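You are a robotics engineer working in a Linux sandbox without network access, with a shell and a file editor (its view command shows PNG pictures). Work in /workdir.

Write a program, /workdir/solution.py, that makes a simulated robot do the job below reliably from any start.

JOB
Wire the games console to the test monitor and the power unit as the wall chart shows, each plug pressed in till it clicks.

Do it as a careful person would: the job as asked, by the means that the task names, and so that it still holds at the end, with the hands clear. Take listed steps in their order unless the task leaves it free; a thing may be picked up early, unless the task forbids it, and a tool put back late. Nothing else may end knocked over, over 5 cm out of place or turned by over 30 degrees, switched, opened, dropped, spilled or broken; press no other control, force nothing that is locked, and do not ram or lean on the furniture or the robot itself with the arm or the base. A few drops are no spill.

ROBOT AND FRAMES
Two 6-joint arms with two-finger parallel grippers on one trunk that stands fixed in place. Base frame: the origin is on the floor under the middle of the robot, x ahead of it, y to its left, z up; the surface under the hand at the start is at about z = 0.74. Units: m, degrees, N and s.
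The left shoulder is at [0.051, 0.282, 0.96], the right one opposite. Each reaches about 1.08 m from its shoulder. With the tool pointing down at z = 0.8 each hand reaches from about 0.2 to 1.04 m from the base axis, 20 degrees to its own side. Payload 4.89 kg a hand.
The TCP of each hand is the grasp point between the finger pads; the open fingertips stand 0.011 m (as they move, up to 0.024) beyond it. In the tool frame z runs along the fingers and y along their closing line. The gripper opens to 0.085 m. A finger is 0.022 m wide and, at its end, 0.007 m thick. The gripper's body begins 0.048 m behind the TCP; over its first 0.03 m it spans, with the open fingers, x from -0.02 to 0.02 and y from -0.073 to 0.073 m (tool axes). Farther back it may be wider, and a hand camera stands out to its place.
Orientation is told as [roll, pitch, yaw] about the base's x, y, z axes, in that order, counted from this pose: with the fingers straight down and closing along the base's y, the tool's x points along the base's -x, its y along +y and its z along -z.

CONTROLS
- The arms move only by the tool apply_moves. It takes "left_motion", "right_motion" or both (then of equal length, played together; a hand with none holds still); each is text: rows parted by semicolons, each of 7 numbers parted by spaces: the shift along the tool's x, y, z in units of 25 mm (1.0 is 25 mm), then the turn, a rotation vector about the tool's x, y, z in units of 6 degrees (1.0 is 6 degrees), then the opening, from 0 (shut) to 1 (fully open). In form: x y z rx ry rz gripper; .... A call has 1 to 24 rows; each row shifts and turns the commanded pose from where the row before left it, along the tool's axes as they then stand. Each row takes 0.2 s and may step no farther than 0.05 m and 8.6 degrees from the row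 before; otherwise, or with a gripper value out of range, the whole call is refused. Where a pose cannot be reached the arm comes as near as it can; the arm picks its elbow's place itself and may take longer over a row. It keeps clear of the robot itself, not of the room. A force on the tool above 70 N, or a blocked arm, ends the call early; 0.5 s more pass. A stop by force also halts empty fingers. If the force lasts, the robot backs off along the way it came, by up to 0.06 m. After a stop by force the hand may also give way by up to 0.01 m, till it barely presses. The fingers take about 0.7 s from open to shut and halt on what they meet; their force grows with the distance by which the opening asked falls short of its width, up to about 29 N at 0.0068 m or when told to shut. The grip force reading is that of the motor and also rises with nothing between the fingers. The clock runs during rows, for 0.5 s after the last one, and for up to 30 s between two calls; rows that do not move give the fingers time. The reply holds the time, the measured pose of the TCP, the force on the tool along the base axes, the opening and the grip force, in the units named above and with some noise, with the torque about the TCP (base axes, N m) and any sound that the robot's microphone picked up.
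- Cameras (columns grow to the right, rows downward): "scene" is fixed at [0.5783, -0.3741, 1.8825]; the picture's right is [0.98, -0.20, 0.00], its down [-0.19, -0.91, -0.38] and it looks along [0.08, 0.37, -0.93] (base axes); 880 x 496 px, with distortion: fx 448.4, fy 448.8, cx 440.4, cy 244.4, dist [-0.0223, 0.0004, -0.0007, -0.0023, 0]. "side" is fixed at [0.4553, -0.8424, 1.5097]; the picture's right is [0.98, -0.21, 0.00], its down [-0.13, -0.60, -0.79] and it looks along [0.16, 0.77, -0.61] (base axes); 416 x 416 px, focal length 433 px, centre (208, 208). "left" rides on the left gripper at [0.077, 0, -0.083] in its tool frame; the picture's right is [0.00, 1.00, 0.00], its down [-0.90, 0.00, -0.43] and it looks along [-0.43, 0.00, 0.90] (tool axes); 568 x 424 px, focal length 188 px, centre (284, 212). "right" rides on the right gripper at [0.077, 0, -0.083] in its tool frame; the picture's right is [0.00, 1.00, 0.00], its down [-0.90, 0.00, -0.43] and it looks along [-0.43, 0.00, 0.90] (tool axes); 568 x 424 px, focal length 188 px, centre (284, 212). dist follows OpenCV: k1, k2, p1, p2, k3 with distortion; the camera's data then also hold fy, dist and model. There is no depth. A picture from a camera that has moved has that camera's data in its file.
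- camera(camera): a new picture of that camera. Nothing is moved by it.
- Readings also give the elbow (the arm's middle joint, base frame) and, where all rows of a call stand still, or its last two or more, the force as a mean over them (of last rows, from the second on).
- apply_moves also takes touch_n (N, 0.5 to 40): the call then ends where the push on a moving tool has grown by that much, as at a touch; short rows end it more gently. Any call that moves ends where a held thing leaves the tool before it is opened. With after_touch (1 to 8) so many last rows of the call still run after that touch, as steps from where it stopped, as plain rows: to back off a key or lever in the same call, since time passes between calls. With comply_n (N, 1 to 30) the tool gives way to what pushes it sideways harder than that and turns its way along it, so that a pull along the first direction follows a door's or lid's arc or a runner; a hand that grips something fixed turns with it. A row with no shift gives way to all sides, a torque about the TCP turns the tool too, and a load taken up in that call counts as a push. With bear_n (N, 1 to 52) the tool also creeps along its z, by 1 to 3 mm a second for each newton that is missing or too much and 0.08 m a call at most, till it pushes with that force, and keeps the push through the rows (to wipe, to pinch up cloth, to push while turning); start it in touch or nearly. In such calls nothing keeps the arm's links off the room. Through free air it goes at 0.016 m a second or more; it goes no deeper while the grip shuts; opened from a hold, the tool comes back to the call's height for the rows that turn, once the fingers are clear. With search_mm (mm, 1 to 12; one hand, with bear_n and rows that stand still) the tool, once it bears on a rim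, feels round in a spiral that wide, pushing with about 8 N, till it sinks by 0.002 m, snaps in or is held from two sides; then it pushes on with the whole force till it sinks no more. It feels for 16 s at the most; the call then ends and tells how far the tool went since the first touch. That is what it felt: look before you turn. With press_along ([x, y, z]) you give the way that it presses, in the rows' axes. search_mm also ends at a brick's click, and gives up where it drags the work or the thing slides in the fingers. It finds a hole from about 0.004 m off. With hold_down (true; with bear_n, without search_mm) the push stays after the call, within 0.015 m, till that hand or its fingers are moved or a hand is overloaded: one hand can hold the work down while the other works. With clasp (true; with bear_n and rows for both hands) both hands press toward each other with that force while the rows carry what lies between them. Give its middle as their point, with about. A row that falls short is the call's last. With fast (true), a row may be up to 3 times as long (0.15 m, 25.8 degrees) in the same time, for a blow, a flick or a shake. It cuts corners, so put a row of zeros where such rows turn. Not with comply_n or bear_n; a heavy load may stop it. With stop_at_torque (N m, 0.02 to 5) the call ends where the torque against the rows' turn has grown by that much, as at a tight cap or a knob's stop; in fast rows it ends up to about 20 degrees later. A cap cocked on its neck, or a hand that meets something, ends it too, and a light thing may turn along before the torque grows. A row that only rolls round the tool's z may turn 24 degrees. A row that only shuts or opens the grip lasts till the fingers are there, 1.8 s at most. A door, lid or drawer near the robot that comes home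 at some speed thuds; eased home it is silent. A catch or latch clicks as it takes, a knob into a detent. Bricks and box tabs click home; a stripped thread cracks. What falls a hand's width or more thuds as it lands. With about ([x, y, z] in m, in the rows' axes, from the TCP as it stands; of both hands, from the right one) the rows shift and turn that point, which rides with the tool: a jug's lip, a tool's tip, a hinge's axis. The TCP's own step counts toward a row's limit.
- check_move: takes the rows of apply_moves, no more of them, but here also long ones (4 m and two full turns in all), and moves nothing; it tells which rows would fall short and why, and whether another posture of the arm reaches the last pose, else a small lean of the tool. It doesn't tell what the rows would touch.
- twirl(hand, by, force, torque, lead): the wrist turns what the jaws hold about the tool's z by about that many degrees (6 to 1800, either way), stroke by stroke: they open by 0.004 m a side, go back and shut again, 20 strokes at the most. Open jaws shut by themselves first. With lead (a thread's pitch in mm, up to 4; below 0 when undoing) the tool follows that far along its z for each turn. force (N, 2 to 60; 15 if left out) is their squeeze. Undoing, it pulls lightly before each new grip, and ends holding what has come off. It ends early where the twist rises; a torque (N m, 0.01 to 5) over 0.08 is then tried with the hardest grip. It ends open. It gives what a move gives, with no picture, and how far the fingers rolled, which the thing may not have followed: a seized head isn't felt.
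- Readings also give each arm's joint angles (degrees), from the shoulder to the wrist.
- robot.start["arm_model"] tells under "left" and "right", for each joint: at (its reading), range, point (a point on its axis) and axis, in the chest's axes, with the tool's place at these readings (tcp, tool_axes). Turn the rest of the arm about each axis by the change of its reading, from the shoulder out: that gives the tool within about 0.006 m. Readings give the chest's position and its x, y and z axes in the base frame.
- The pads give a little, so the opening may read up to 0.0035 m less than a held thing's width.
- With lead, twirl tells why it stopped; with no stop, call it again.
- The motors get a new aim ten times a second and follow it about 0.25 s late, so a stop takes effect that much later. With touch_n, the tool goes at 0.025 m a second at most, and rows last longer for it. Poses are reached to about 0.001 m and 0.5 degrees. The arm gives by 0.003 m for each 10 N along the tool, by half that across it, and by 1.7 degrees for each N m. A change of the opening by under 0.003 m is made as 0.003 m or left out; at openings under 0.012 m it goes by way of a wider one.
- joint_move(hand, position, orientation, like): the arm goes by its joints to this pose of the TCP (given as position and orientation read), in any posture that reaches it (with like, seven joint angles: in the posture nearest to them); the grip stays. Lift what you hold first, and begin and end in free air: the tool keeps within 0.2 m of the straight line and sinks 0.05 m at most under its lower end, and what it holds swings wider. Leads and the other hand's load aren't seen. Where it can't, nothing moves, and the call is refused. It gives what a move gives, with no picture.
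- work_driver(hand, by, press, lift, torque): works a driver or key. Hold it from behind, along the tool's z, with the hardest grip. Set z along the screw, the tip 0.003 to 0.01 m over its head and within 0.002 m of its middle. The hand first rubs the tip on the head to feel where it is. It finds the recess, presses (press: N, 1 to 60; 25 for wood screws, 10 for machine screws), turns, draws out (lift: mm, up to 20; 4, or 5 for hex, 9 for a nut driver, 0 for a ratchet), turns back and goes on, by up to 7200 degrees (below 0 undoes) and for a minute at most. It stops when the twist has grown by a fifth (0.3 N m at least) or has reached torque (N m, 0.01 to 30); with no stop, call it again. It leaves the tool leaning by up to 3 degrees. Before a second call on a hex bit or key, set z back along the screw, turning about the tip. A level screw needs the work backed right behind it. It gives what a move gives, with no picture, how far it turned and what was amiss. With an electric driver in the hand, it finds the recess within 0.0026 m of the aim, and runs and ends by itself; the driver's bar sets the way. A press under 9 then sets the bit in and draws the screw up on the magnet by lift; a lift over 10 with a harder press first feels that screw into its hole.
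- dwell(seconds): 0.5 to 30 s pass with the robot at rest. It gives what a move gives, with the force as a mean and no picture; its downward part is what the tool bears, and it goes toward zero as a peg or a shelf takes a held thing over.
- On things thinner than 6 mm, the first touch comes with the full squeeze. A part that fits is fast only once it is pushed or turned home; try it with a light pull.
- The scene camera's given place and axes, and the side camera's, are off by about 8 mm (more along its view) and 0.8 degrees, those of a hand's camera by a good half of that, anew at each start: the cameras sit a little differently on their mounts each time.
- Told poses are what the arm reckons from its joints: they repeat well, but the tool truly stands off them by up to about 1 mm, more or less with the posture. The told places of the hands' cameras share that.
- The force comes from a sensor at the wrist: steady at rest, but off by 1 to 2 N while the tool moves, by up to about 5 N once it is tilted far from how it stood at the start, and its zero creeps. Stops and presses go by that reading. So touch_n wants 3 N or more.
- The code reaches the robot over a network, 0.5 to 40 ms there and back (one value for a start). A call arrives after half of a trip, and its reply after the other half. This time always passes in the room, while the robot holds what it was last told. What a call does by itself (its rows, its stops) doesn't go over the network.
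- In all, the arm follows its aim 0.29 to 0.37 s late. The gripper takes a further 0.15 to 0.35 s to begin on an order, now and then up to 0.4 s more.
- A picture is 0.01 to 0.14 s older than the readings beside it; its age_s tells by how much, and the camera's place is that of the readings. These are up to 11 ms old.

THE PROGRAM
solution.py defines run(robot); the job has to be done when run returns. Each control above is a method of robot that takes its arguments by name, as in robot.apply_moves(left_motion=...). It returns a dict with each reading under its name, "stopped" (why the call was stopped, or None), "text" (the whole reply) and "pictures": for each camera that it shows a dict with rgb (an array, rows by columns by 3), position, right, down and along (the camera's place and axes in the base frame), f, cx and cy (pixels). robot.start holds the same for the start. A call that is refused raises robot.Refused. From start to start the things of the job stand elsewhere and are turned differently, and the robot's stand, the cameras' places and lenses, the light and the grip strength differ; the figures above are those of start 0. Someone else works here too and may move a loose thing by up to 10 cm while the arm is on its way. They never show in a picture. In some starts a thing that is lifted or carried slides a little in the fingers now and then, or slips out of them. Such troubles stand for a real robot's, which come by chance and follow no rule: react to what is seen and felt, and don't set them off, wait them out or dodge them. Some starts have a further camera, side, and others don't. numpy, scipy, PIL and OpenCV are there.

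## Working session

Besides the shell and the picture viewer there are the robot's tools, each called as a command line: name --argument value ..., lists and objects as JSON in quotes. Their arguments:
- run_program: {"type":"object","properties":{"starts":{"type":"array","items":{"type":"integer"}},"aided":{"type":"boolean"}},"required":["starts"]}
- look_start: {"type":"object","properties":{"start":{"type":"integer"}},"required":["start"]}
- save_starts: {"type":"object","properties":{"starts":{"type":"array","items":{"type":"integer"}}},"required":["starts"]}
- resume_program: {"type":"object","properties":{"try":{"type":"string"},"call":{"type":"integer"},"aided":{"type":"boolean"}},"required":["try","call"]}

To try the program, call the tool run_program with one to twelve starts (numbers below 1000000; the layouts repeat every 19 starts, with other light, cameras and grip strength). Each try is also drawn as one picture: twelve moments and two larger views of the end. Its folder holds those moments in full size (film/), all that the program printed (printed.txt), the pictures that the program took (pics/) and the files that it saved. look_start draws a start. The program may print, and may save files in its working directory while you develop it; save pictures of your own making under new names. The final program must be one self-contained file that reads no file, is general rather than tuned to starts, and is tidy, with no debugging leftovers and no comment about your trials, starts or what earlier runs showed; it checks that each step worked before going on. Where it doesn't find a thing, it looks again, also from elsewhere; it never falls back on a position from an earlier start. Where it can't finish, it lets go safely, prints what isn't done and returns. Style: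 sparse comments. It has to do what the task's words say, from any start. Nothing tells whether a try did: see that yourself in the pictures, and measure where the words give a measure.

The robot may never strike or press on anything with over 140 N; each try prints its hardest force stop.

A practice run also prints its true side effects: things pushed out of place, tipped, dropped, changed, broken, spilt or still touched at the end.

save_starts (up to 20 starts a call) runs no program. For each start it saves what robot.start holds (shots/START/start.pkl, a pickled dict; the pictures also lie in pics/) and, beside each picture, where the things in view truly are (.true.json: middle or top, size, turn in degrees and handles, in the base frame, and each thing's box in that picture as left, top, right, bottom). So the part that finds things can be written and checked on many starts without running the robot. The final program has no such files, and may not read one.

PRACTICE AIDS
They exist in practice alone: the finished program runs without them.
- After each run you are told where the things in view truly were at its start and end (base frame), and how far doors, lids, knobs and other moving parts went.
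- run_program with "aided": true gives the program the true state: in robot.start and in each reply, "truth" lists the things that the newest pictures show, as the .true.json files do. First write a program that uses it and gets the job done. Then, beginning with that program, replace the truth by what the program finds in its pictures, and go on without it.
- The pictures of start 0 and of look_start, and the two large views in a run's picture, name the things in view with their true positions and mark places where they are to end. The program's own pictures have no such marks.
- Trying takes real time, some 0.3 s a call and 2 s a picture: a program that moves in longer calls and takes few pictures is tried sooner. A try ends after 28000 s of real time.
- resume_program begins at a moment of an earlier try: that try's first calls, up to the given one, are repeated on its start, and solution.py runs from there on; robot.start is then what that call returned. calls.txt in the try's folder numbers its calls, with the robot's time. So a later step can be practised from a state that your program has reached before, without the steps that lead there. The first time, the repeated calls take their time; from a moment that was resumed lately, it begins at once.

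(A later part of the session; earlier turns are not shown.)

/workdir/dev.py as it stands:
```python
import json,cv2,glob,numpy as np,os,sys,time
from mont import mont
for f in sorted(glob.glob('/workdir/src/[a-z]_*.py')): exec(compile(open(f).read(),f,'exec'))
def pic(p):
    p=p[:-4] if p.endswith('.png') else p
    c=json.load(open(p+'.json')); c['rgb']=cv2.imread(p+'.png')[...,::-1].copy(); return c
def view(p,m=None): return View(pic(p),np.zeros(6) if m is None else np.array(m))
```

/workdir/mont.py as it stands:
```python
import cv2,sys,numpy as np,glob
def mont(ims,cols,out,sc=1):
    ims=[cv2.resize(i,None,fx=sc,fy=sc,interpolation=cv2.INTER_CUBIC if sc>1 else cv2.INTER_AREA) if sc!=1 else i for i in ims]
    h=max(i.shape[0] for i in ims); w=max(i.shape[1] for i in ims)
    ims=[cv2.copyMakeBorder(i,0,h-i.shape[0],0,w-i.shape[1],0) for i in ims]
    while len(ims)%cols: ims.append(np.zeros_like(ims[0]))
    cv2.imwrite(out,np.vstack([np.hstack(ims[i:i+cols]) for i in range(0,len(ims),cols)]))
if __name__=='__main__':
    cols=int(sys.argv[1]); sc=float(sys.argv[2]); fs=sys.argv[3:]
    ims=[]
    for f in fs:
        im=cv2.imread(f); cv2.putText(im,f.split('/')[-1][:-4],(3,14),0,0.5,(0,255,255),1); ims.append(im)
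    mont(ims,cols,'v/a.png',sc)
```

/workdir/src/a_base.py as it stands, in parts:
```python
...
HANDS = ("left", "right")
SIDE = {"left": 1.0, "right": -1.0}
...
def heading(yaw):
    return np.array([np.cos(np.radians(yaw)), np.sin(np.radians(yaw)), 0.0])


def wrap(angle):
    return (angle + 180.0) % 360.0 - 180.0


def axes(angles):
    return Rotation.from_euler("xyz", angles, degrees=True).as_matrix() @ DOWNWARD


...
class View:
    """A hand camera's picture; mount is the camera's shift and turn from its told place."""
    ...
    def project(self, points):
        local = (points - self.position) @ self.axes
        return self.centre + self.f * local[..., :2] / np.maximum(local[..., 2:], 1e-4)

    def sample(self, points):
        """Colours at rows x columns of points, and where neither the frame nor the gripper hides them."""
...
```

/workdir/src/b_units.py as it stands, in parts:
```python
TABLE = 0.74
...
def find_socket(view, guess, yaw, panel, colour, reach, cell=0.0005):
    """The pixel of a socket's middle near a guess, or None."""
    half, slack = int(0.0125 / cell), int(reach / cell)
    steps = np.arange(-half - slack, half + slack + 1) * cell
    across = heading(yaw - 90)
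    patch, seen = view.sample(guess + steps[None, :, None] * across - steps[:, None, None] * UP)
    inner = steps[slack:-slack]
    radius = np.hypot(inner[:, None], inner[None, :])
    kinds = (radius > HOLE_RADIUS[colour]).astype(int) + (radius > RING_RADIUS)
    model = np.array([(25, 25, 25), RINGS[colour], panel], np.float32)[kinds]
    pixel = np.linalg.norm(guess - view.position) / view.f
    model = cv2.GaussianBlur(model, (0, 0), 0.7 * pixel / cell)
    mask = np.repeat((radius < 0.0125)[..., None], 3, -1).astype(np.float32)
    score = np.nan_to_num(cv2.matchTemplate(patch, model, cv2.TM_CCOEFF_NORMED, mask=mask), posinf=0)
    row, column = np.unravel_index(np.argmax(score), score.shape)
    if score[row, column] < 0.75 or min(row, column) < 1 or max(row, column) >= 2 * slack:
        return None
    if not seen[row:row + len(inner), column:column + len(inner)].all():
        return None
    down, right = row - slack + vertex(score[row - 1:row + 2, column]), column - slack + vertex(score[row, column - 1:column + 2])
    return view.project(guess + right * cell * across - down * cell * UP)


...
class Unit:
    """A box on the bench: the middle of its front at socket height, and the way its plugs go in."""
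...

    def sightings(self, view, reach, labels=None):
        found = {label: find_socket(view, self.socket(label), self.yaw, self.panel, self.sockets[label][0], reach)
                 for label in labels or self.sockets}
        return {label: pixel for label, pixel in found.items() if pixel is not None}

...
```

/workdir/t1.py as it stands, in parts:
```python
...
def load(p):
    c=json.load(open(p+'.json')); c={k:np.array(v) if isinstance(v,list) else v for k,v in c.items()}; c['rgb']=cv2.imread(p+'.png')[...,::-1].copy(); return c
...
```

View /workdir/v/a.png

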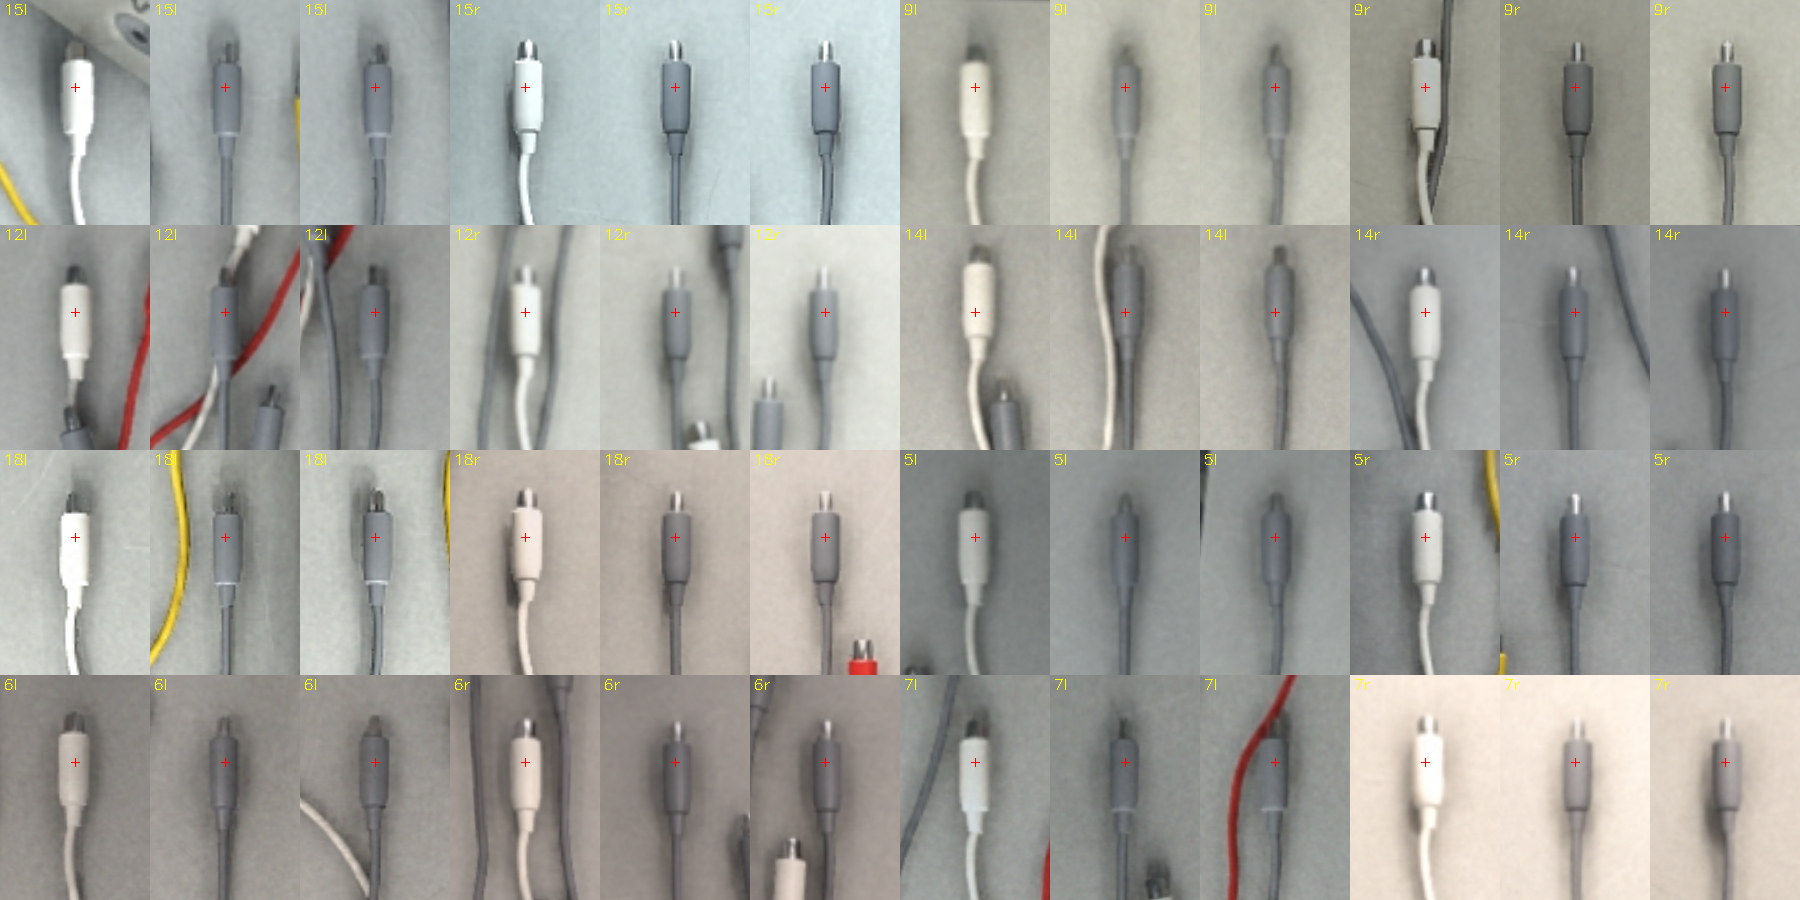

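```bash
cd /workdir && cat > t10.py <<'E'
from dev import *
import pickle
np.set_printoptions(precision=2,suppress=True,linewidth=200)
rows={}
for d in sorted(glob.glob('runs/01[12]_start*/log.pkl')):
    log=pickle.load(open(d,'rb'))
    for h,p,t in log['close']:
        v=View(p,log[h][0]); c=0.001
        yaw=wrap(t['yaw']+90); yaw=yaw if yaw*SIDE[h]>0 else wrap(yaw+180)
        a=np.arange(-40,41)*c
        g=np.array(t['centre'])+a[:,None,None]*heading(yaw)+a[None,:,None]*heading(yaw+90)
        col,seen=v.sample(g); l=np.log(col+8); l-=np.median(l[seen],0)
        f=np.stack([l.mean(-1),l[...,2]-l[...,:2].mean(-1),l[...,0]-l[...,1]],-1)
        body=f[26:46,37:44].mean((0,1)); s1=f[26:46,48:51].mean((0,1)); s2=f[26:46,30:33].mean((0,1))
        sh=s1 if s1[0]<s2[0] else s2
        if t['name'][0]=='g' or 1: rows.setdefault(t['name'][0],[]).append(np.r_[body,sh,f[:10,:10].std((0,1))])
for k,r in rows.items():
    r=np.array(r); print(k); print(np.percentile(r,[0,10,50,90,100],axis=0))
E
python3 t10.py
```

```text
w
[[ 0.07 -0.03 -0.04 -0.67 -0.01 -0.02  0.01  0.    0.  ]
 [ 0.18 -0.02 -0.01 -0.4  -0.01 -0.01  0.01  0.    0.  ]
 [ 0.27 -0.01  0.01 -0.27 -0.   -0.    0.01  0.    0.  ]
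 [ 0.34  0.03  0.02 -0.19  0.02  0.    0.1   0.11  0.03]
 [ 0.36  0.05  0.02 -0.19  0.04  0.01  0.19  0.38  0.37]]
g
[[-0.37  0.05 -0.03 -0.67 -0.07 -0.01  0.01  0.    0.  ]
 [-0.36  0.06 -0.03 -0.34 -0.01 -0.01  0.01  0.    0.  ]
 [-0.29  0.07 -0.02 -0.23  0.   -0.    0.01  0.01  0.01]
 [-0.22  0.07 -0.02 -0.13  0.01  0.01  0.18  0.03  0.04]
 [-0.1   0.09 -0.01 -0.11  0.03  0.13  0.28  0.46  0.07]]
```

```bash
cd /workdir && cat > t8.py <<'E'
from dev import *
import pickle
ims=[]
for d in sorted(glob.glob('runs/01[12]_start*/log.pkl')):
    log=pickle.load(open(d,'rb'))
    for h,p in log['top']:
        v=View(p,log[h][0])
        c=0.001
        y0=p['position'][1]
        xs=np.arange(p['position'][0]+0.10,p['position'][0]-0.22,-c); ys=np.arange(y0+0.24,y0-0.24,-c)
        g=np.stack([*np.meshgrid(xs,ys,indexing='ij'),np.full((len(xs),len(ys)),0.746)],-1)
        col,seen=v.sample(g)
        bg=cv2.medianBlur(col.astype(np.uint8),51).astype(np.float32); bg=cv2.GaussianBlur(bg,(0,0),5)
        l=np.log(col+8)-np.log(bg+8)
        L,B,R=l.mean(-1),l[...,2]-l[...,:2].mean(-1),l[...,0]-l[...,1]
        gr=np.clip(B/0.07,0,1)*np.clip(-L/0.15,0,1)
        im=np.stack([gr*255,np.clip(L/0.25,0,1)*255,np.clip(-B/0.6,0,1)*255],-1)*seen[...,None]
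        im=im.astype(np.uint8).copy(); cv2.putText(im,d[9:-8]+h,(3,14),0,0.5,(0,255,255),1)
        ims.append(im)
mont(ims,4,'v/a.png')
E
python3 t8.py
```

```text
(no output)
```

View /workdir/v/a.png

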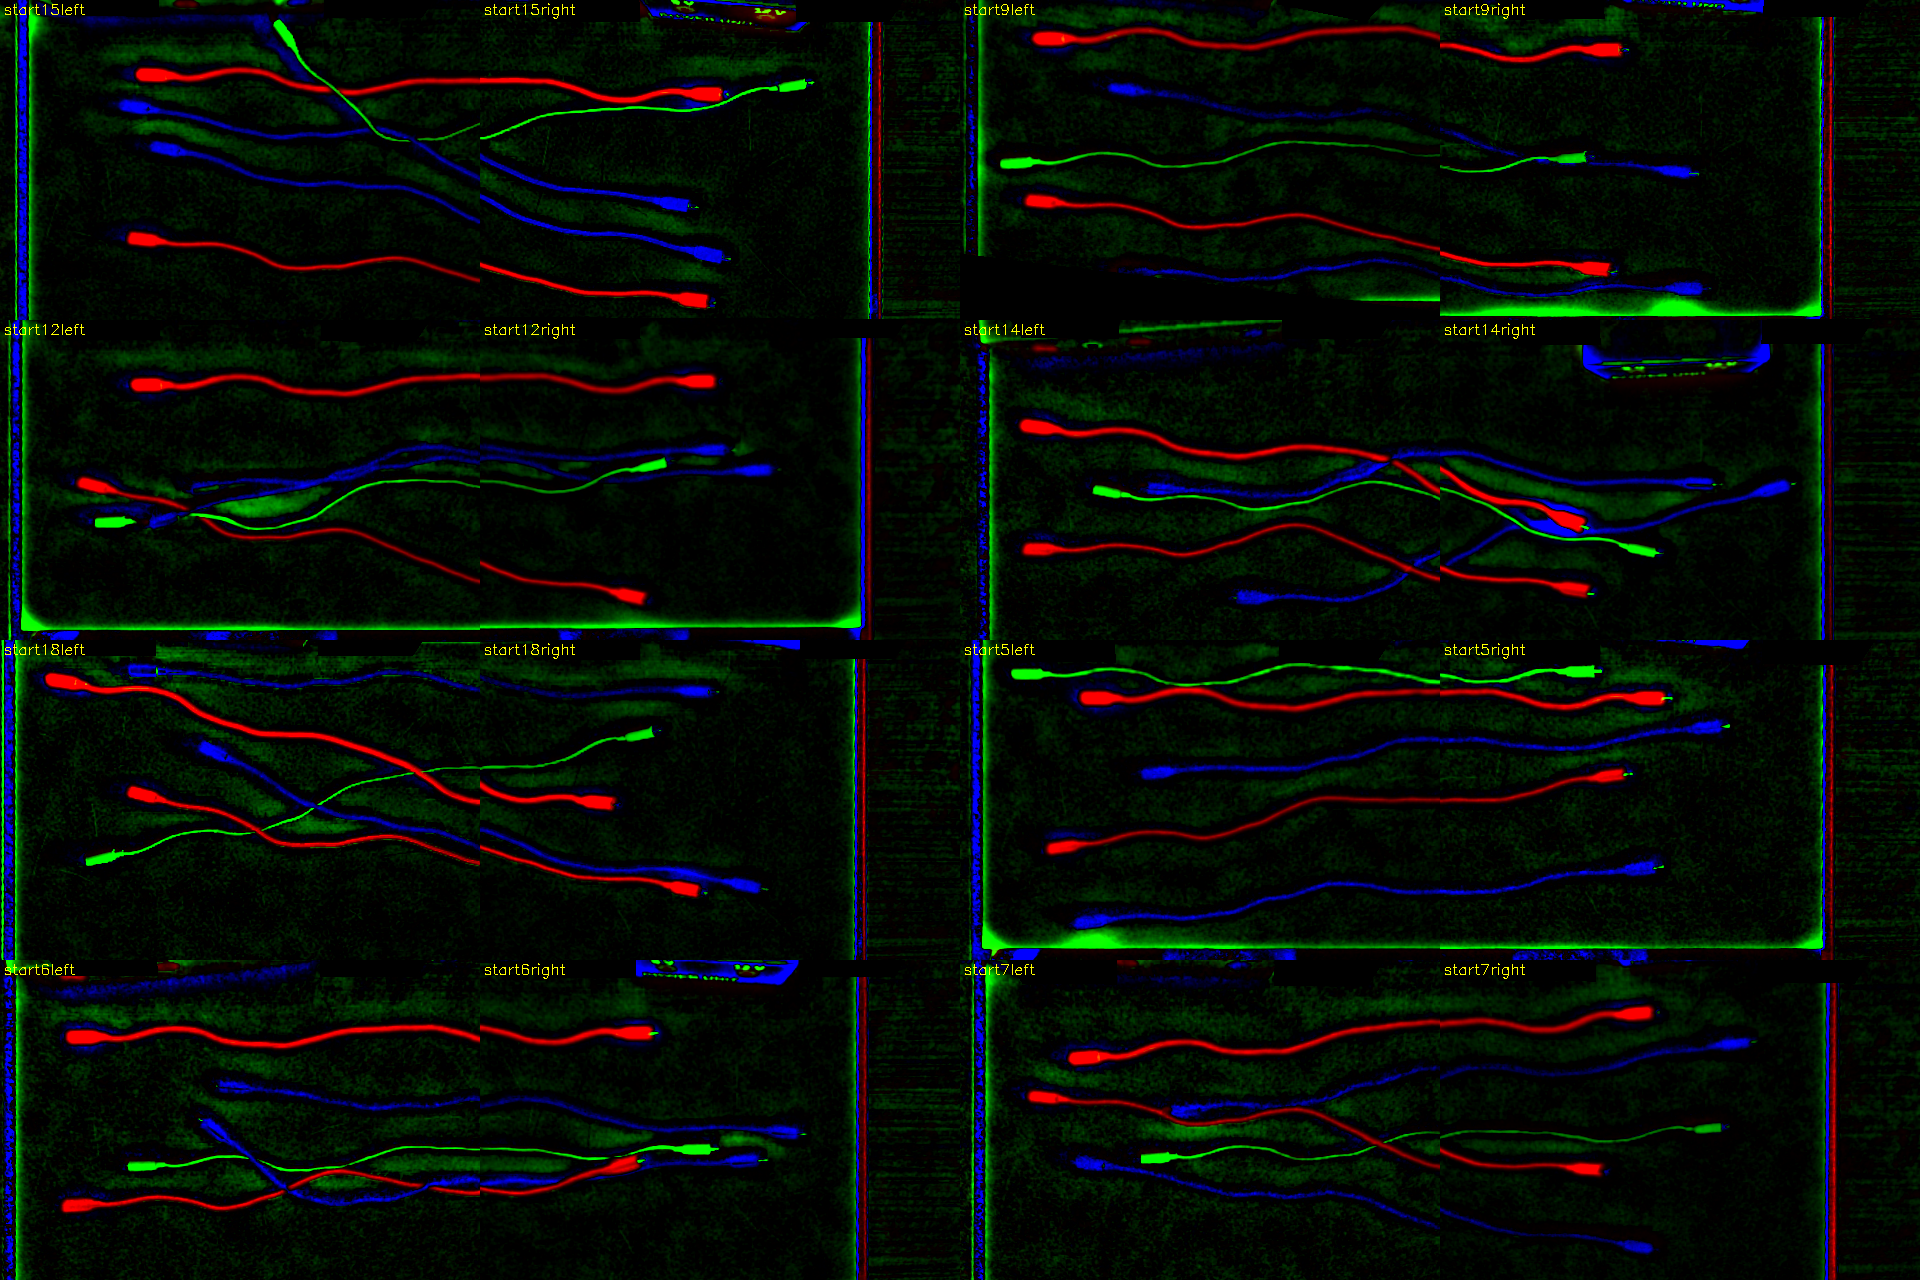

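```bash
cd /workdir && cat > src/c_plugs.py <<'E'


COLOURS = ("yellow", "white", "red", "grey")
PLUG_RADIUS = 0.006
CELL = 0.001
# From the middle of a plug's body: its half length, the end of the strain relief, the end of the metal tip.
BODY, RELIEF, NOSE = 0.0135, -0.022, 0.022


class Plug:
    """A loose plug: the middle of its body and the way its tip points."""

    def __init__(self, colour, middle, yaw, score):
        self.colour, self.middle, self.yaw, self.score = colour, middle, yaw, score

    def apart(self, other):
        return float(np.linalg.norm((self.middle - other.middle)[:2]))


def plug_model(colour, blur):
    """How a plug looks in its colour's map; rows run from the cord to the tip."""
    along, across = np.mgrid[-38:35, -13:14] * CELL
    body = (np.abs(along) < BODY) & (np.abs(across) < PLUG_RADIUS)
    cord = (along < 0) & (np.abs(across) < np.where(along > RELIEF, 0.0035, 0.002))
    tip = (along > 0) & (along < NOSE) & (np.abs(across) < 0.0035)
    model = np.maximum(body, 0.8 * cord).astype(np.float32)
    if colour == "white":
        model -= 1.2 * cv2.GaussianBlur(np.maximum(model, tip), (0, 0), 4) * (model == 0)
    if colour == "grey":
        model = np.maximum(model, 0.3 * tip).astype(np.float32)
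    return cv2.GaussianBlur(model, (0, 0), blur / CELL)


class Plan:
    """A picture laid flat on the bench, as one map for each colour of lead."""

    def __init__(self, view, low, high, units):
        self.view, self.low = view, np.array([low[0], low[1], TABLE + PLUG_RADIUS])
        cells = np.mgrid[:int((high[0] - low[0]) / CELL), :int((high[1] - low[1]) / CELL), :1]
        points = self.low + np.moveaxis(cells[..., 0], 0, -1) * CELL
        colours, self.seen = view.sample(points)
        for unit in units:
            self.seen &= unit.distance(points) > 0.002
        logs = np.log(colours + 8)
        light = logs.mean(-1)
        self.tones = np.stack([light, logs[..., 2] - logs[..., :2].mean(-1), logs[..., 0] - logs[..., 1]], -1)
        self.tones -= self.bare_bench()
        light, blue, red = np.moveaxis(self.tones, -1, 0)
        yellow, scarlet = np.clip((-blue - red) / 0.8, 0, 1), np.clip((red + 0.3 * blue) / 0.8, 0, 1)
        tinted = np.clip(3 * (yellow + scarlet), 0, 1)
        grey = 0.6 * np.clip(blue / 0.07, 0, 1.2) * np.clip(-light / 0.1, 0, 1) + 0.4 * np.clip(-light / 0.3, 0, 1)
        self.maps = {"yellow": yellow, "red": scarlet, "white": np.clip(light / 0.2, -1, 1.3) * (1 - tinted) - tinted,
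                     "grey": grey * (1 - tinted) * np.clip((light + 1.2) / 0.4, 0, 1)}
        self.maps = {colour: (values * self.seen).astype(np.float32) for colour, values in self.maps.items()}

    def bare_bench(self):
        """The bench's own tones under the leads; what lies beyond its edges is taken out of seen."""
        small = cv2.resize(self.tones, None, fx=0.2, fy=0.2, interpolation=cv2.INTER_AREA)
        usual = np.median(self.tones[self.seen], 0) if self.seen.any() else np.zeros(3)
        neutral = (np.abs(small[..., 1:] - usual[1:]).max(-1) < 0.12) & (np.abs(small[..., 0] - usual[0]) < 0.9)
        bench = ndimage.binary_closing(np.pad(neutral, 4, "edge"), iterations=4)[4:-4, 4:-4]
        size = self.seen.shape[::-1]
        self.seen &= cv2.resize(bench.astype(np.uint8), size, interpolation=cv2.INTER_NEAREST) > 0
        bare = neutral & (cv2.resize(self.seen.astype(np.float32), neutral.shape[::-1], interpolation=cv2.INTER_AREA) > 0.9)
        weights = bare.astype(np.float32)
        for _ in range(3):
            total = cv2.GaussianBlur(weights, (0, 0), 4)[..., None]
            smooth = (cv2.GaussianBlur(small * weights[..., None], (0, 0), 4) + 1e-4 * usual) / (total + 1e-4)
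            weights = bare * np.exp(-(((small - smooth) / (0.2, 0.03, 0.03)) ** 2).sum(-1)).astype(np.float32)
        return cv2.resize(smooth.astype(np.float32), size)

    def patch(self, values, middle, yaw, rows, columns):
        """A map cut out round a place, its rows running along yaw."""
        forward, left = heading(yaw)[1::-1], heading(yaw + 90)[1::-1]
        origin = (middle - self.low)[1::-1] / CELL + rows[0] * forward + columns[0] * left
        return cv2.warpAffine(values, np.stack([left, forward, origin], 1), (columns[1] - columns[0] + 1, rows[1] - rows[0] + 1),
                              flags=cv2.INTER_LINEAR | cv2.WARP_INVERSE_MAP)

    def match(self, colour, model, middle, yaw, slack):
        patch = self.patch(self.maps[colour], middle, yaw, (-38 - slack, 34 + slack), (-13 - slack, 13 + slack))
        product = cv2.matchTemplate(patch, model - model.mean(), cv2.TM_CCORR) / model.size
        box = np.full_like(model, 1 / model.size)
        spread = cv2.matchTemplate(patch * patch, box, cv2.TM_CCORR) - cv2.matchTemplate(patch, box, cv2.TM_CCORR) ** 2
        scores = product / (model.std() * np.sqrt(np.maximum(spread, 0) + 0.1 * model.var()))
        row, column = np.unravel_index(np.argmax(scores), scores.shape)
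        shift = (row - slack) * heading(yaw) + (column - slack) * heading(yaw + 90)
        return Plug(colour, middle + shift * CELL, wrap(yaw), float(scores[row, column]))

    def plugs(self, colour, least=0.5):
        """The plugs of one colour, the surest first."""
        thick = cv2.GaussianBlur(np.maximum(self.maps[colour], 0), (0, 0), 4)
        peaks = np.argwhere((thick == ndimage.maximum_filter(thick, 11)) & (thick > 0.2))
        fits = []
        for peak in sorted(peaks, key=lambda p: -thick[tuple(p)])[:25]:
            middle = self.low + np.append(peak, 0) * CELL
            model = plug_model(colour, 0.0005 + 0.8 * np.linalg.norm(middle - self.view.position) / self.view.f)
            best = max((self.match(colour, model, middle, yaw, 9) for yaw in range(0, 360, 12)), key=lambda p: p.score)
            if best.score > least - 0.05:
                fits.append(max((self.match(colour, model, best.middle, best.yaw + turn, 2) for turn in range(-8, 9, 2)),
                                key=lambda p: p.score))
        found = []
        for plug in sorted(fits, key=lambda p: -p.score):
            if plug.score > least and not any(overlapping(plug, other) for other in found):
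                found.append(plug)
        return found


def overlapping(plug, other):
    offset = plug.middle - other.middle
    return abs(offset @ heading(other.yaw)) < 0.028 and abs(offset @ heading(other.yaw + 90)) < 0.009
E
python3 - <<'E'
s=open('/workdir/src/b_units.py').read()
s=s.replace('''    def sightings(self''','''    def distance(self, points):
        """How far points stand from the unit, seen from above."""
        offset = points - self.front
        return np.hypot(np.maximum(-offset @ heading(self.yaw), 0),
                        np.maximum(np.abs(offset @ heading(self.yaw + 90)) - self.width / 2, 0))

    def sightings(self''',1)
open('/workdir/src/b_units.py','w').write(s)
E
cat > t11.py <<'E'
from dev import *
import pickle
np.set_printoptions(precision=1,suppress=True,linewidth=200)
def ev(plan,truth,tag,S):
    for col in COLOURS:
        T=[t for t in truth if t['name'].startswith(col)]
        F=plan.plugs(col,0.35); used=set()
        for t in T:
            yaw=wrap(t['yaw']+90); yaw=yaw if yaw*(t['centre'][1]+0.05)>0 else wrap(yaw+180)
            m=np.array(t['centre'])-0.004*heading(yaw)
            i=np.round((m-plan.low)[:2]/CELL).astype(int)
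            near=[k for k,p in enumerate(F) if np.linalg.norm((p.middle-m)[:2])<0.012]; used|=set(near)
            if min(i)<25 or i[0]>plan.seen.shape[0]-25 or i[1]>plan.seen.shape[1]-25 or not plan.seen[i[0]-10:i[0]+10,i[1]-20:i[1]+20].all(): continue
            if not near: print(tag,col,'MISSED',m*1000); continue
            p=F[near[0]]; e=[(p.middle-m)@heading(yaw)*1000,(p.middle-m)@heading(yaw+90)*1000,wrap(p.yaw-yaw)]
            S.setdefault(col,[]).append([p.score*100,*e])
            if p.score<0.65 or abs(e[0])>3.5 or abs(e[1])>2.5 or abs(e[2])>8: print(tag,col,'weak %.2f'%p.score,np.array(e))
        for k,p in enumerate(F):
            if k not in used:
                S.setdefault('false '+col,[]).append([p.score*100])
                if p.score>0.62: print(tag,col,'false %.2f'%p.score,p.middle*1000,p.yaw)
S1,S2={},{}; t0=time.time()
for d in sorted(glob.glob('runs/01[12]_start*/log.pkl')):
    log=pickle.load(open(d,'rb'))
    U={n:Unit(n,*v) for h in HANDS for n,v in log[h][1].items()}
    for h,p in log['top']:
        v=View(p,log[h][0]); c=v.position
        ev(Plan(v,(c[0]-0.25,c[1]-0.28),(c[0]+0.15,c[1]+0.28),U.values()),log['plugs'],d[9:-8]+h,S1)
    for h,p,t in log['close']:
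        v=View(p,log[h][0]); c=np.array(t['centre'])
        ev(Plan(v,c-0.08,c+0.08,U.values()),log['plugs'],d[9:-8]+h+' close',S2)
print(time.time()-t0)
for S in (S1,S2):
    for k,r in sorted(S.items()): print(k,len(r),*np.percentile(r,[0,10,50,90,100],axis=0).T)
E
python3 t11.py
```

```text
start15left white weak 0.76 [-1.4 -3.2 -2. ]
start15left grey false 0.78 [829.5 256.8 746. ] 66.0
start15left grey false 0.69 [807.4  33.3 746. ] 42.0
start15left grey false 0.63 [ 684.2 -132.2  746. ] 60.0
start15left grey false 0.62 [ 665.2 -166.8  746. ] -118.0
start15right yellow false 0.63 [ 753.6 -113.5  746. ] 96.0
start15right grey false 0.69 [ 697.5 -115.4  746. ] 58.0
start15right grey false 0.63 [ 649.9 -110.9  746. ] 74.0
start15left close yellow false 0.63 [763.2  87.3 746. ] 98.0
start15left close grey false 0.71 [808.1  33.4 746. ] 40.0
start15left close grey false 0.67 [717.3  97.9 746. ] -104.0
start15left close yellow false 0.63 [762.5  79.6 746. ] -82.0
start15left close grey false 0.72 [671.6  71.1 746. ] -110.0
start15left close grey false 0.68 [709.9  72.9 746. ] -106.0
start15right close grey false 0.64 [ 601.  -275.1  746. ] 82.0
start15right close grey false 0.66 [ 593.6 -307.9  746. ] 76.0
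start9left white false 0.71 [903. 248. 746.] -94.0
start9left red false 0.62 [ 605.7 -223.1  746. ] -92.0
start9left grey false 0.70 [ 549.2 -204.3  746. ] -92.0
start9left grey false 0.68 [ 865.  -168.3  746. ] 86.0
start9left grey false 0.67 [ 712.4 -218.9  746. ] -74.0
start9right yellow false 0.62 [ 825.6 -127.3  746. ] 92.0
start9right red false 0.65 [ 623.2 -127.2  746. ] 78.0
start9right grey false 0.71 [ 881.1 -321.3  746. ] 26.0
start9right grey false 0.63 [ 596.5 -129.4  746. ] 86.0
start9right grey false 0.63 [ 745.3 -127.4  746. ] 82.0
start9left close grey false 0.66 [758.8  68.2 746. ] -98.0
start9left close red false 0.65 [649.6 160.8 746. ] 88.0
start9left close grey false 0.76 [506.7  54.4 746. ] -90.0
start9left close grey false 0.73 [529.3 162.  746. ] 120.0
start9left close grey false 0.70 [580.3  54.  746. ] -98.0
start9right close grey false 0.70 [ 704.1 -355.1  746. ] -96.0
start9right close grey false 0.63 [ 707.9 -323.1  746. ] 86.0
start12left red false 0.66 [583.3 174.4 746. ] -100.0
start12left grey weak 0.81 [4.5 2.1 3. ]
start12left grey false 0.76 [446.1 275.1 746. ] 106.0
start12left grey false 0.67 [446.8  24.3 746. ] 88.0
start12left grey false 0.66 [783.8  24.8 746. ] 168.0
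start12left grey false 0.65 [611.4  -6.5 746. ] 104.0
start12left grey false 0.65 [446.6 313.8 746. ] 144.0
start12left grey false 0.64 [601.4  44.3 746. ] 100.0
start12right red false 0.65 [530.9 -76.  746. ] 68.0
start12right grey false 0.64 [ 448.9 -274.2  746. ] 94.0
start12left close red false 0.63 [582.1 177.2 746. ] -102.0
start12left close red false 0.63 [581.9 175.2 746. ] -102.0
start12left close grey weak 0.80 [ 3.9  0.1 -1. ]
start12left close red false 0.66 [582.4 172.9 746. ] -100.0
start12left close red false 0.64 [588.6 205.8 746. ] 80.0
start12left close grey weak 0.81 [ 7.   0.1 -1. ]
start12right close grey false 0.73 [ 613.9 -344.1  746. ] -86.0
start12right close grey false 0.64 [ 628.2 -256.1  746. ] 100.0
start12right close grey false 0.73 [ 630.2 -268.1  746. ] 98.0
start12right close grey false 0.65 [ 608.2 -268.   746. ] 98.0
start12right close grey false 0.64 [ 612.4 -316.1  746. ] 90.0
start14left yellow weak 0.94 [ 1.7 -6.2  0. ]
start14left yellow false 0.63 [ 625.1 -159.8  746. ] -110.0
start14left white weak 0.83 [ 0.6 -4.9 -2. ]
start14left red weak 0.94 [-0.1 -5.7  1. ]
start14left red false 0.69 [ 545.3 -160.1  746. ] -96.0
start14left grey weak 0.79 [-1.9 -5.8  1. ]
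start14left grey weak 0.81 [-4.1 -5.2  3. ]
start14left grey false 0.70 [ 674.5 -103.1  746. ] 86.0
start14left grey false 0.70 [ 595.6 -161.6  746. ] -56.0
start14left grey false 0.68 [635.6  87.  746. ] -94.0
start14left grey false 0.68 [655.  -55.4 746. ] -70.0
start14left grey false 0.65 [541.3 -78.3 746. ] -68.0
start14left grey false 0.64 [637.6  -7.3 746. ] 110.0
start14left grey false 0.64 [ 572.  -122.6  746. ] 120.0
start14left grey false 0.64 [ 664.3 -158.9  746. ] -108.0
start14right red false 0.66 [563.7 -71.8 746. ] 66.0
start14right grey false 0.74 [ 753.4 -249.   746. ] -140.0
start14right grey false 0.68 [ 591.7 -211.3  746. ] -108.0
start14right grey false 0.65 [ 589.  -262.1  746. ] 94.0
start14right grey false 0.65 [533.  -71.8 746. ] 114.0
start14right grey false 0.63 [ 761.1 -423.8  746. ] -46.0
start14left close white weak 0.88 [10.1 -0.3 -2. ]
start14left close red false 0.72 [572.7 253.9 746. ] 92.0
start14left close red false 0.62 [567.3 138.2 746. ] -102.0
start14left close yellow false 0.62 [666.2  85.  746. ] -96.0
start14left close white MISSED [630.3 201.1 746. ]
start14left close white false 0.81 [631.7 213.8 746. ] 78.0
start14left close grey weak 0.82 [ 9.1 -1.2 -1. ]
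start14left close grey false 0.65 [630.9 104.1 746. ] -94.0
start14left close red false 0.63 [567.2 129.  746. ] 104.0
start14left close grey weak 0.86 [ 7.8 -1.5  1. ]
start14left close grey false 0.67 [449.6 101.5 746. ] 90.0
start14left close grey false 0.62 [449.1  61.6 746. ] -92.0
start14right close grey false 0.66 [ 608.4 -349.3  746. ] -72.0
start14right close grey false 0.70 [ 639. -297.  746.] 88.0
start14right close grey false 0.65 [ 590.8 -295.9  746. ] 110.0
start18left yellow false 0.64 [ 576.5 -120.7  746. ] -86.0
start18left grey false 0.66 [524.2 299.  746. ] 104.0
start18left grey false 0.63 [749.  358.9 746. ] 60.0
start18right yellow false 0.70 [606.2 -32.5 746. ] 58.0
start18right red false 0.64 [537.1 -33.4 746. ] 70.0
start18right grey false 0.68 [548.5 -29.9 746. ] 84.0
start18right grey false 0.64 [ 502.1 -261.   746. ] 80.0
start18left close grey false 0.62 [581.1 262.5 746. ] 68.0
start18left close yellow false 0.63 [661.4 178.  746. ] -120.0
start18left close grey false 0.68 [702.6 180.1 746. ] -94.0
start18left close yellow false 0.66 [687.1 240.4 746. ] 76.0
start18left close red false 0.65 [553.2 138.2 746. ] -112.0
start18left close grey false 0.73 [586.3 106.  746. ] -128.0
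start18left close grey false 0.66 [689.3 110.2 746. ] -100.0
start18left close grey false 0.66 [699.7 178.4 746. ] 82.0
start18right close grey false 0.65 [ 678. -155.  746.] 96.0
start18right close grey false 0.67 [ 750.5 -211.   746. ] 74.0
start18right close grey false 0.67 [ 685.5 -211.1  746. ] 90.0
start18right close grey false 0.72 [ 498.8 -261.   746. ] 80.0
start5left grey false 0.82 [489.3 282.4 746. ] 136.0
start5left grey false 0.71 [ 566.1 -158.4  746. ] -82.0
start5left grey false 0.63 [699.9 -54.2 746. ] 108.0
start5right yellow false 0.62 [760.4 -70.  746. ] 92.0
start5right grey false 0.69 [701.8 -69.8 746. ] 112.0
start5right grey false 0.67 [568.4 -74.  746. ] 80.0
start5left close yellow false 0.65 [753.6 176.4 746. ] 96.0
start5left close grey false 0.70 [460.3 146.9 746. ] -62.0
start5left close grey false 0.68 [536.1 150.2 746. ] -90.0
start5left close grey false 0.68 [474.  247.8 746. ] 122.0
start5right close grey false 0.70 [ 717.6 -273.6  746. ] -74.0
start5right close grey false 0.69 [ 711.7 -179.1  746. ] 84.0
start5right close grey false 0.64 [ 709.8 -208.5  746. ] -92.0
start5right close grey false 0.62 [ 850.  -238.9  746. ] -24.0
start5right close grey false 0.70 [ 721.8 -305.   746. ] 96.0
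start5right close grey false 0.70 [ 579.8 -238.   746. ] 94.0
start6left yellow false 0.63 [702.2 -73.7 746. ] -94.0
start6left white weak 0.79 [3.2 2.6 0. ]
start6left red false 0.66 [556.8 -74.  746. ] -80.0
start6left grey false 0.68 [562.6 -13.9 746. ] 92.0
start6left grey false 0.68 [563.2 -60.9 746. ] -92.0
start6left grey false 0.64 [589.  296.1 746. ] 84.0
start6left grey false 0.63 [566.4 162.9 746. ] -132.0
start6left grey false 0.63 [637.3  54.1 746. ] 94.0
start6left grey false 0.62 [548.2  48.1 746. ] -82.0
start6right yellow false 0.64 [715.9  21.3 746. ] 90.0
start6right grey false 0.73 [562.7 -17.6 746. ] 92.0
start6right grey false 0.66 [639.2  20.3 746. ] 90.0
start6left close grey false 0.68 [650.8 147.2 746. ] -98.0
start6left close red false 0.62 [545.3 290.9 746. ] 88.0
start6left close grey false 0.71 [563.7 161.2 746. ] -134.0
start6right close grey false 0.81 [ 613.2 -293.   746. ] -96.0
start6right close grey false 0.66 [ 581.9 -214.   746. ] 90.0
start7left grey false 0.64 [568.5 -58.9 746. ] -104.0
start7left grey false 0.63 [723.3  15.9 746. ] -76.0
start7left grey false 0.62 [710.5  61.  746. ] -70.0
start7right red false 0.69 [665.   36.8 746. ] 64.0
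start7right grey false 0.68 [603.7  33.3 746. ] 68.0
start7right grey false 0.66 [ 842.8 -161.3  746. ] 68.0
start7right grey false 0.64 [ 681.5 -254.4  746. ] -82.0
start7right grey false 0.63 [715.8  37.7 746. ] 102.0
start7left close red false 0.63 [697.3 286.7 746. ] 78.0
start7left close grey false 0.65 [609.6 189.  746. ] -104.0
start7left close red false 0.78 [700.4 340.1 746. ] 84.0
start7left close red false 0.63 [687.3 248.5 746. ] -106.0
start7left close yellow false 0.67 [750.  259.8 746. ] 104.0
start7left close grey false 0.71 [636.  286.8 746. ] 78.0
start7left close grey false 0.64 [615.1 203.1 746. ] -106.0
start7left close grey false 0.63 [694.1 154.1 746. ] -94.0
start7right close grey false 0.65 [ 742.2 -198.1  746. ] 100.0
start7right close grey false 0.63 [ 748.1 -234.3  746. ] -82.0
start7right close grey false 0.68 [ 750.3 -230.   746. ] 96.0
start7right close grey false 0.68 [ 682.7 -263.5  746. ] -86.0
67.65618991851807
false grey 232 [36.5 49.2 57.3 66.5 81.6]
false red 89 [45.9 48.3 51.6 61.8 68.9]
false white 102 [35.3 36.7 40.2 46.6 70.8]
false yellow 81 [45.3 47.8 51.6 60.1 70.4]
grey 31 [78.8 81.2 83.8 89.2 91.1] [-4.1 -2.7 -1.5  1.2  4.5] [-5.8 -1.3  0.2  1.7  2.5] [-3. -1.  1.  3.  5.]
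red 16 [91.1 91.6 93.2 94.3 94.4] [-3.  -1.7  0.2  2.5  3.2] [-5.7 -0.9  0.1  1.   1.9] [-3.  -2.  -1.   0.5  1. ]
white 15 [71.2 75.5 79.  86.4 89.1] [-1.4  0.   1.3  2.9  3.3] [-4.9 -2.8 -0.6  1.2  2.6] [-4.  -3.  -2.  -0.4  0. ]
yellow 16 [92.6 92.9 94.3 94.7 95.1] [-2.4 -1.8  0.5  2.2  2.4] [-6.2 -1.2 -0.4  0.2  0.6] [-4.  -3.  -2.  -0.5  0. ]
false grey 143 [36.5 42.6 57.9 69.8 80.9]
false red 42 [47.  47.9 60.3 64.6 77.9]
false white 68 [35.  35.7 38.6 45.  80.6]
false yellow 36 [41.4 48.7 53.  62.7 66.6]
grey 46 [78.2 81.3 86.1 89.6 90.9] [-2.1 -2.  -0.5  2.1  9.1] [-1.8 -1.  -0.1  0.9  1.3] [-2. -1.  1.  2.  3.]
red 3 [93.  93.1 93.6 94.  94.1] [-1.  -0.4  2.   2.6  2.8] [-0.3 -0.3 -0.2  0.5  0.7] [-2.  -1.8 -1.  -1.  -1. ]
white 19 [65.9 72.5 82.6 87.9 88.5] [-0.   0.   1.9  3.  10.1] [-2.4 -1.8 -0.6  0.9  1. ] [-5. -4. -2. -1.  0.]
yellow 1 [93. 93. 93. 93. 93.] [0. 0. 0. 0. 0.] [-0.2 -0.2 -0.2 -0.2 -0.2] [-4. -4. -4. -4. -4.]
```

```bash
cd /workdir && cat > t11.py <<'E'
from dev import *
import pickle
np.set_printoptions(precision=2,suppress=True,linewidth=200)
R=[]
def ev(plan,truth,tag):
    for col in COLOURS:
        T=[t for t in truth if t['name'].startswith(col)]
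        for p in plan.plugs(col,0.55):
            ok=False
            for t in T:
                yaw=wrap(t['yaw']+90); yaw=yaw if yaw*(t['centre'][1]+0.05)>0 else wrap(yaw+180)
                m=np.array(t['centre'])-0.004*heading(yaw)
                ok|=np.linalg.norm((p.middle-m)[:2])<0.012 and abs(wrap(p.yaw-yaw))<20
            g=lambda a: plan.patch(np.ascontiguousarray(a,np.float32),p.middle,p.yaw,(-45,45),(-20,20))
            R.append(dict(tag=tag,col=col,ok=ok,score=p.score,m=g(plan.maps[col]),seen=g(plan.seen),tones=g(plan.tones)))
for d in sorted(glob.glob('runs/01[12]_start*/log.pkl')):
    log=pickle.load(open(d,'rb'))
    if 'start14' in d: log['left']=(np.array([0.0003,-0.0075,-0.0001,-0.0023,0.0081,0.0017]),{'console':((0.7695,0.155,0.778),4),'monitor':((0.8,-0.119,0.778),0)},0)
    U={n:Unit(n,*v) for h in HANDS for n,v in log[h][1].items()}
    for h,p in log['top']:
        v=View(p,log[h][0]); c=v.position
        ev(Plan(v,(c[0]-0.25,c[1]-0.28),(c[0]+0.15,c[1]+0.28),U.values()),log['plugs'],d[14:-8]+h[0])
    for h,p,t in log['close']:
        v=View(p,log[h][0]); c=np.array(t['centre'])
        ev(Plan(v,c-0.1,c+0.1,U.values()),log['plugs'],d[14:-8]+h[0]+'c')
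pickle.dump(R,open('v/cands.pkl','wb'))
E
python3 t11.py; cat > t12.py <<'E'
from dev import *
import pickle
np.set_printoptions(precision=2,suppress=True,linewidth=200)
R=pickle.load(open('v/cands.pkl','rb'))
def feats(r):
    m=np.maximum(r['m'],0); t=r['tones']
    sec=lambda a,b,w=8: m[45+a:45+b,20-w:21+w].sum(1).mean()
    body=min(sec(-12,-4),sec(-4,4),sec(4,11))
    return [r['score'],r['seen'][15:80,12:29].mean(),body,sec(-38,-25,6)/body,sec(26,36,6)/body,*t[35:55,17:24].mean((0,1))]
for col in COLOURS:
    for ok in (1,0):
        F=np.array([feats(r) for r in R if r['col']==col and r['ok']==ok and (ok or r['score']>0.65)])
        print(col,ok,len(F))
        if len(F): print(np.percentile(F,[0,5,50,95,100] if col=='grey' else [0,100],axis=0))
E
python3 t12.py
```

```text
yellow 1 29
[[ 0.86  0.67  7.05  0.    0.   -0.42 -1.72  0.09]
 [ 0.95  1.   13.01  0.63  0.01 -0.15 -0.96  0.17]]
yellow 0 9
[[ 0.66  0.6   3.73  0.01  0.   -0.34 -1.56  0.07]
 [ 0.83  0.72 11.63  0.98  0.   -0.16 -0.51  0.16]]
white 1 43
[[ 0.6   0.68  4.84  0.    0.    0.12 -0.02 -0.05]
 [ 0.89  1.   12.01  0.37  0.38  0.4   0.07  0.03]]
white 0 2
[[ 0.71  0.47  6.4   0.    0.    0.19 -0.02  0.02]
 [ 0.73  0.77  9.1   0.61  0.    0.4  -0.02  0.02]]
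red 1 31
[[ 0.63  0.39  4.02  0.    0.   -0.9  -0.77  0.93]
 [ 0.94  1.   13.51  0.44  0.01 -0.52 -0.5   1.34]]
red 0 14
[[ 0.65  0.65  3.43  0.01  0.   -0.77 -0.62  0.46]
 [ 0.78  1.    4.79  1.13  0.02 -0.39 -0.24  1.11]]
grey 1 90
[[ 0.74  0.65  7.66  0.31  0.   -0.57  0.04 -0.03]
 [ 0.79  0.88  9.25  0.38  0.   -0.42  0.05 -0.03]
 [ 0.86  1.   11.    0.48  0.02 -0.29  0.06 -0.02]
 [ 0.9   1.   12.42  0.58  0.19 -0.21  0.07 -0.01]
 [ 0.91  1.   13.28  0.64  0.36 -0.16  0.07 -0.01]]
grey 0 76
[[ 0.65  0.34  3.25  0.    0.   -0.87 -0.08 -0.16]
 [ 0.65  0.56  3.65  0.02  0.   -0.66  0.   -0.04]
 [ 0.69  0.72  4.9   0.88  0.   -0.38  0.03 -0.01]
 [ 0.77  1.   10.32  1.24  0.37 -0.23  0.09 -0.  ]
 [ 0.84  1.   15.35  1.3   0.63 -0.16  0.22  0.04]]
```

```bash
cd /workdir && cat >> t12.py <<'E'
ims=[]
for r in R:
    f=feats(r)
    g=f[1]>0.85 and f[2]>(4.5 if r['col']=='white' else 6.5) and f[3]<0.8 and (r['col']!='grey' or (0.03<f[6]<0.11 and f[3]>0.15))
    if g!=r['ok'] and f[1]>0.85:
        t=r['tones']; B=t[...,0]+t[...,1]*2/3; RG=t[...,0]-t[...,1]/3
        im=np.exp(np.stack([B,RG-t[...,2]/2,RG+t[...,2]/2],-1))*150
        im=cv2.resize(np.clip(im,0,255).astype(np.uint8)[::-1],None,fx=3,fy=3,interpolation=cv2.INTER_CUBIC)
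        cv2.putText(im,'%s %s %d %.2f'%(r['tag'],r['col'][0],r['ok'],r['score']),(2,12),0,0.4,(0,255,255)); ims.append(im)
print(len(ims)); mont(ims,12,'v/a.png')
E
python3 t12.py | tail -1
```

```text
5
```

View /workdir/v/a.png

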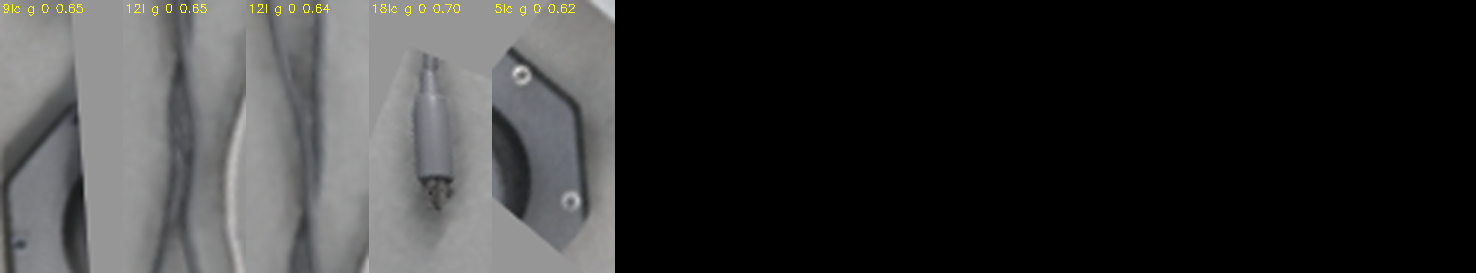

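```bash
cd /workdir && python3 - <<'E'
from dev import *
im=cv2.imread('runs/013_start5/pics/219_left.png'); im2=cv2.imread('runs/013_start5/pics/113_right.png')
for i,m,f in ((im,[0.0013,-0.0015,-0.0015,0.0061,0.007,0.0003],'219_left'),(im2,[0.0015,-0.0034,-0.0001,-0.0014,-0.0082,0.0018],'113_right')):
    v=view('runs/013_start5/pics/'+f,m); v0=view('runs/013_start5/pics/'+f)
    tcp=v0.position+v0.axes@np.array([0,0.077*0.9026-0.083*0.4305,0.077*0.4305+0.083*0.9026])
    o=v.project(tcp)-v0.project(tcp); print(v.project(tcp),v0.project(tcp))
    u=np.arange(568); r=np.interp(np.abs(u-284-o[0]),[0,22,32,40,95,284],[232,232,242,278,283,424])+o[1]
    i[:]=((i/255)**0.5*255).astype(np.uint8)
    cv2.polylines(i,[np.int32(np.c_[u,r])],False,(0,255,0))
mont([im[180:],im2[180:]],2,'v/a.png',1.5)
E
```

```text
[280.4687044  273.69408206] [283.99720213 270.65382077]
[283.02238952 276.21174781] [283.96945137 270.66103383]
```

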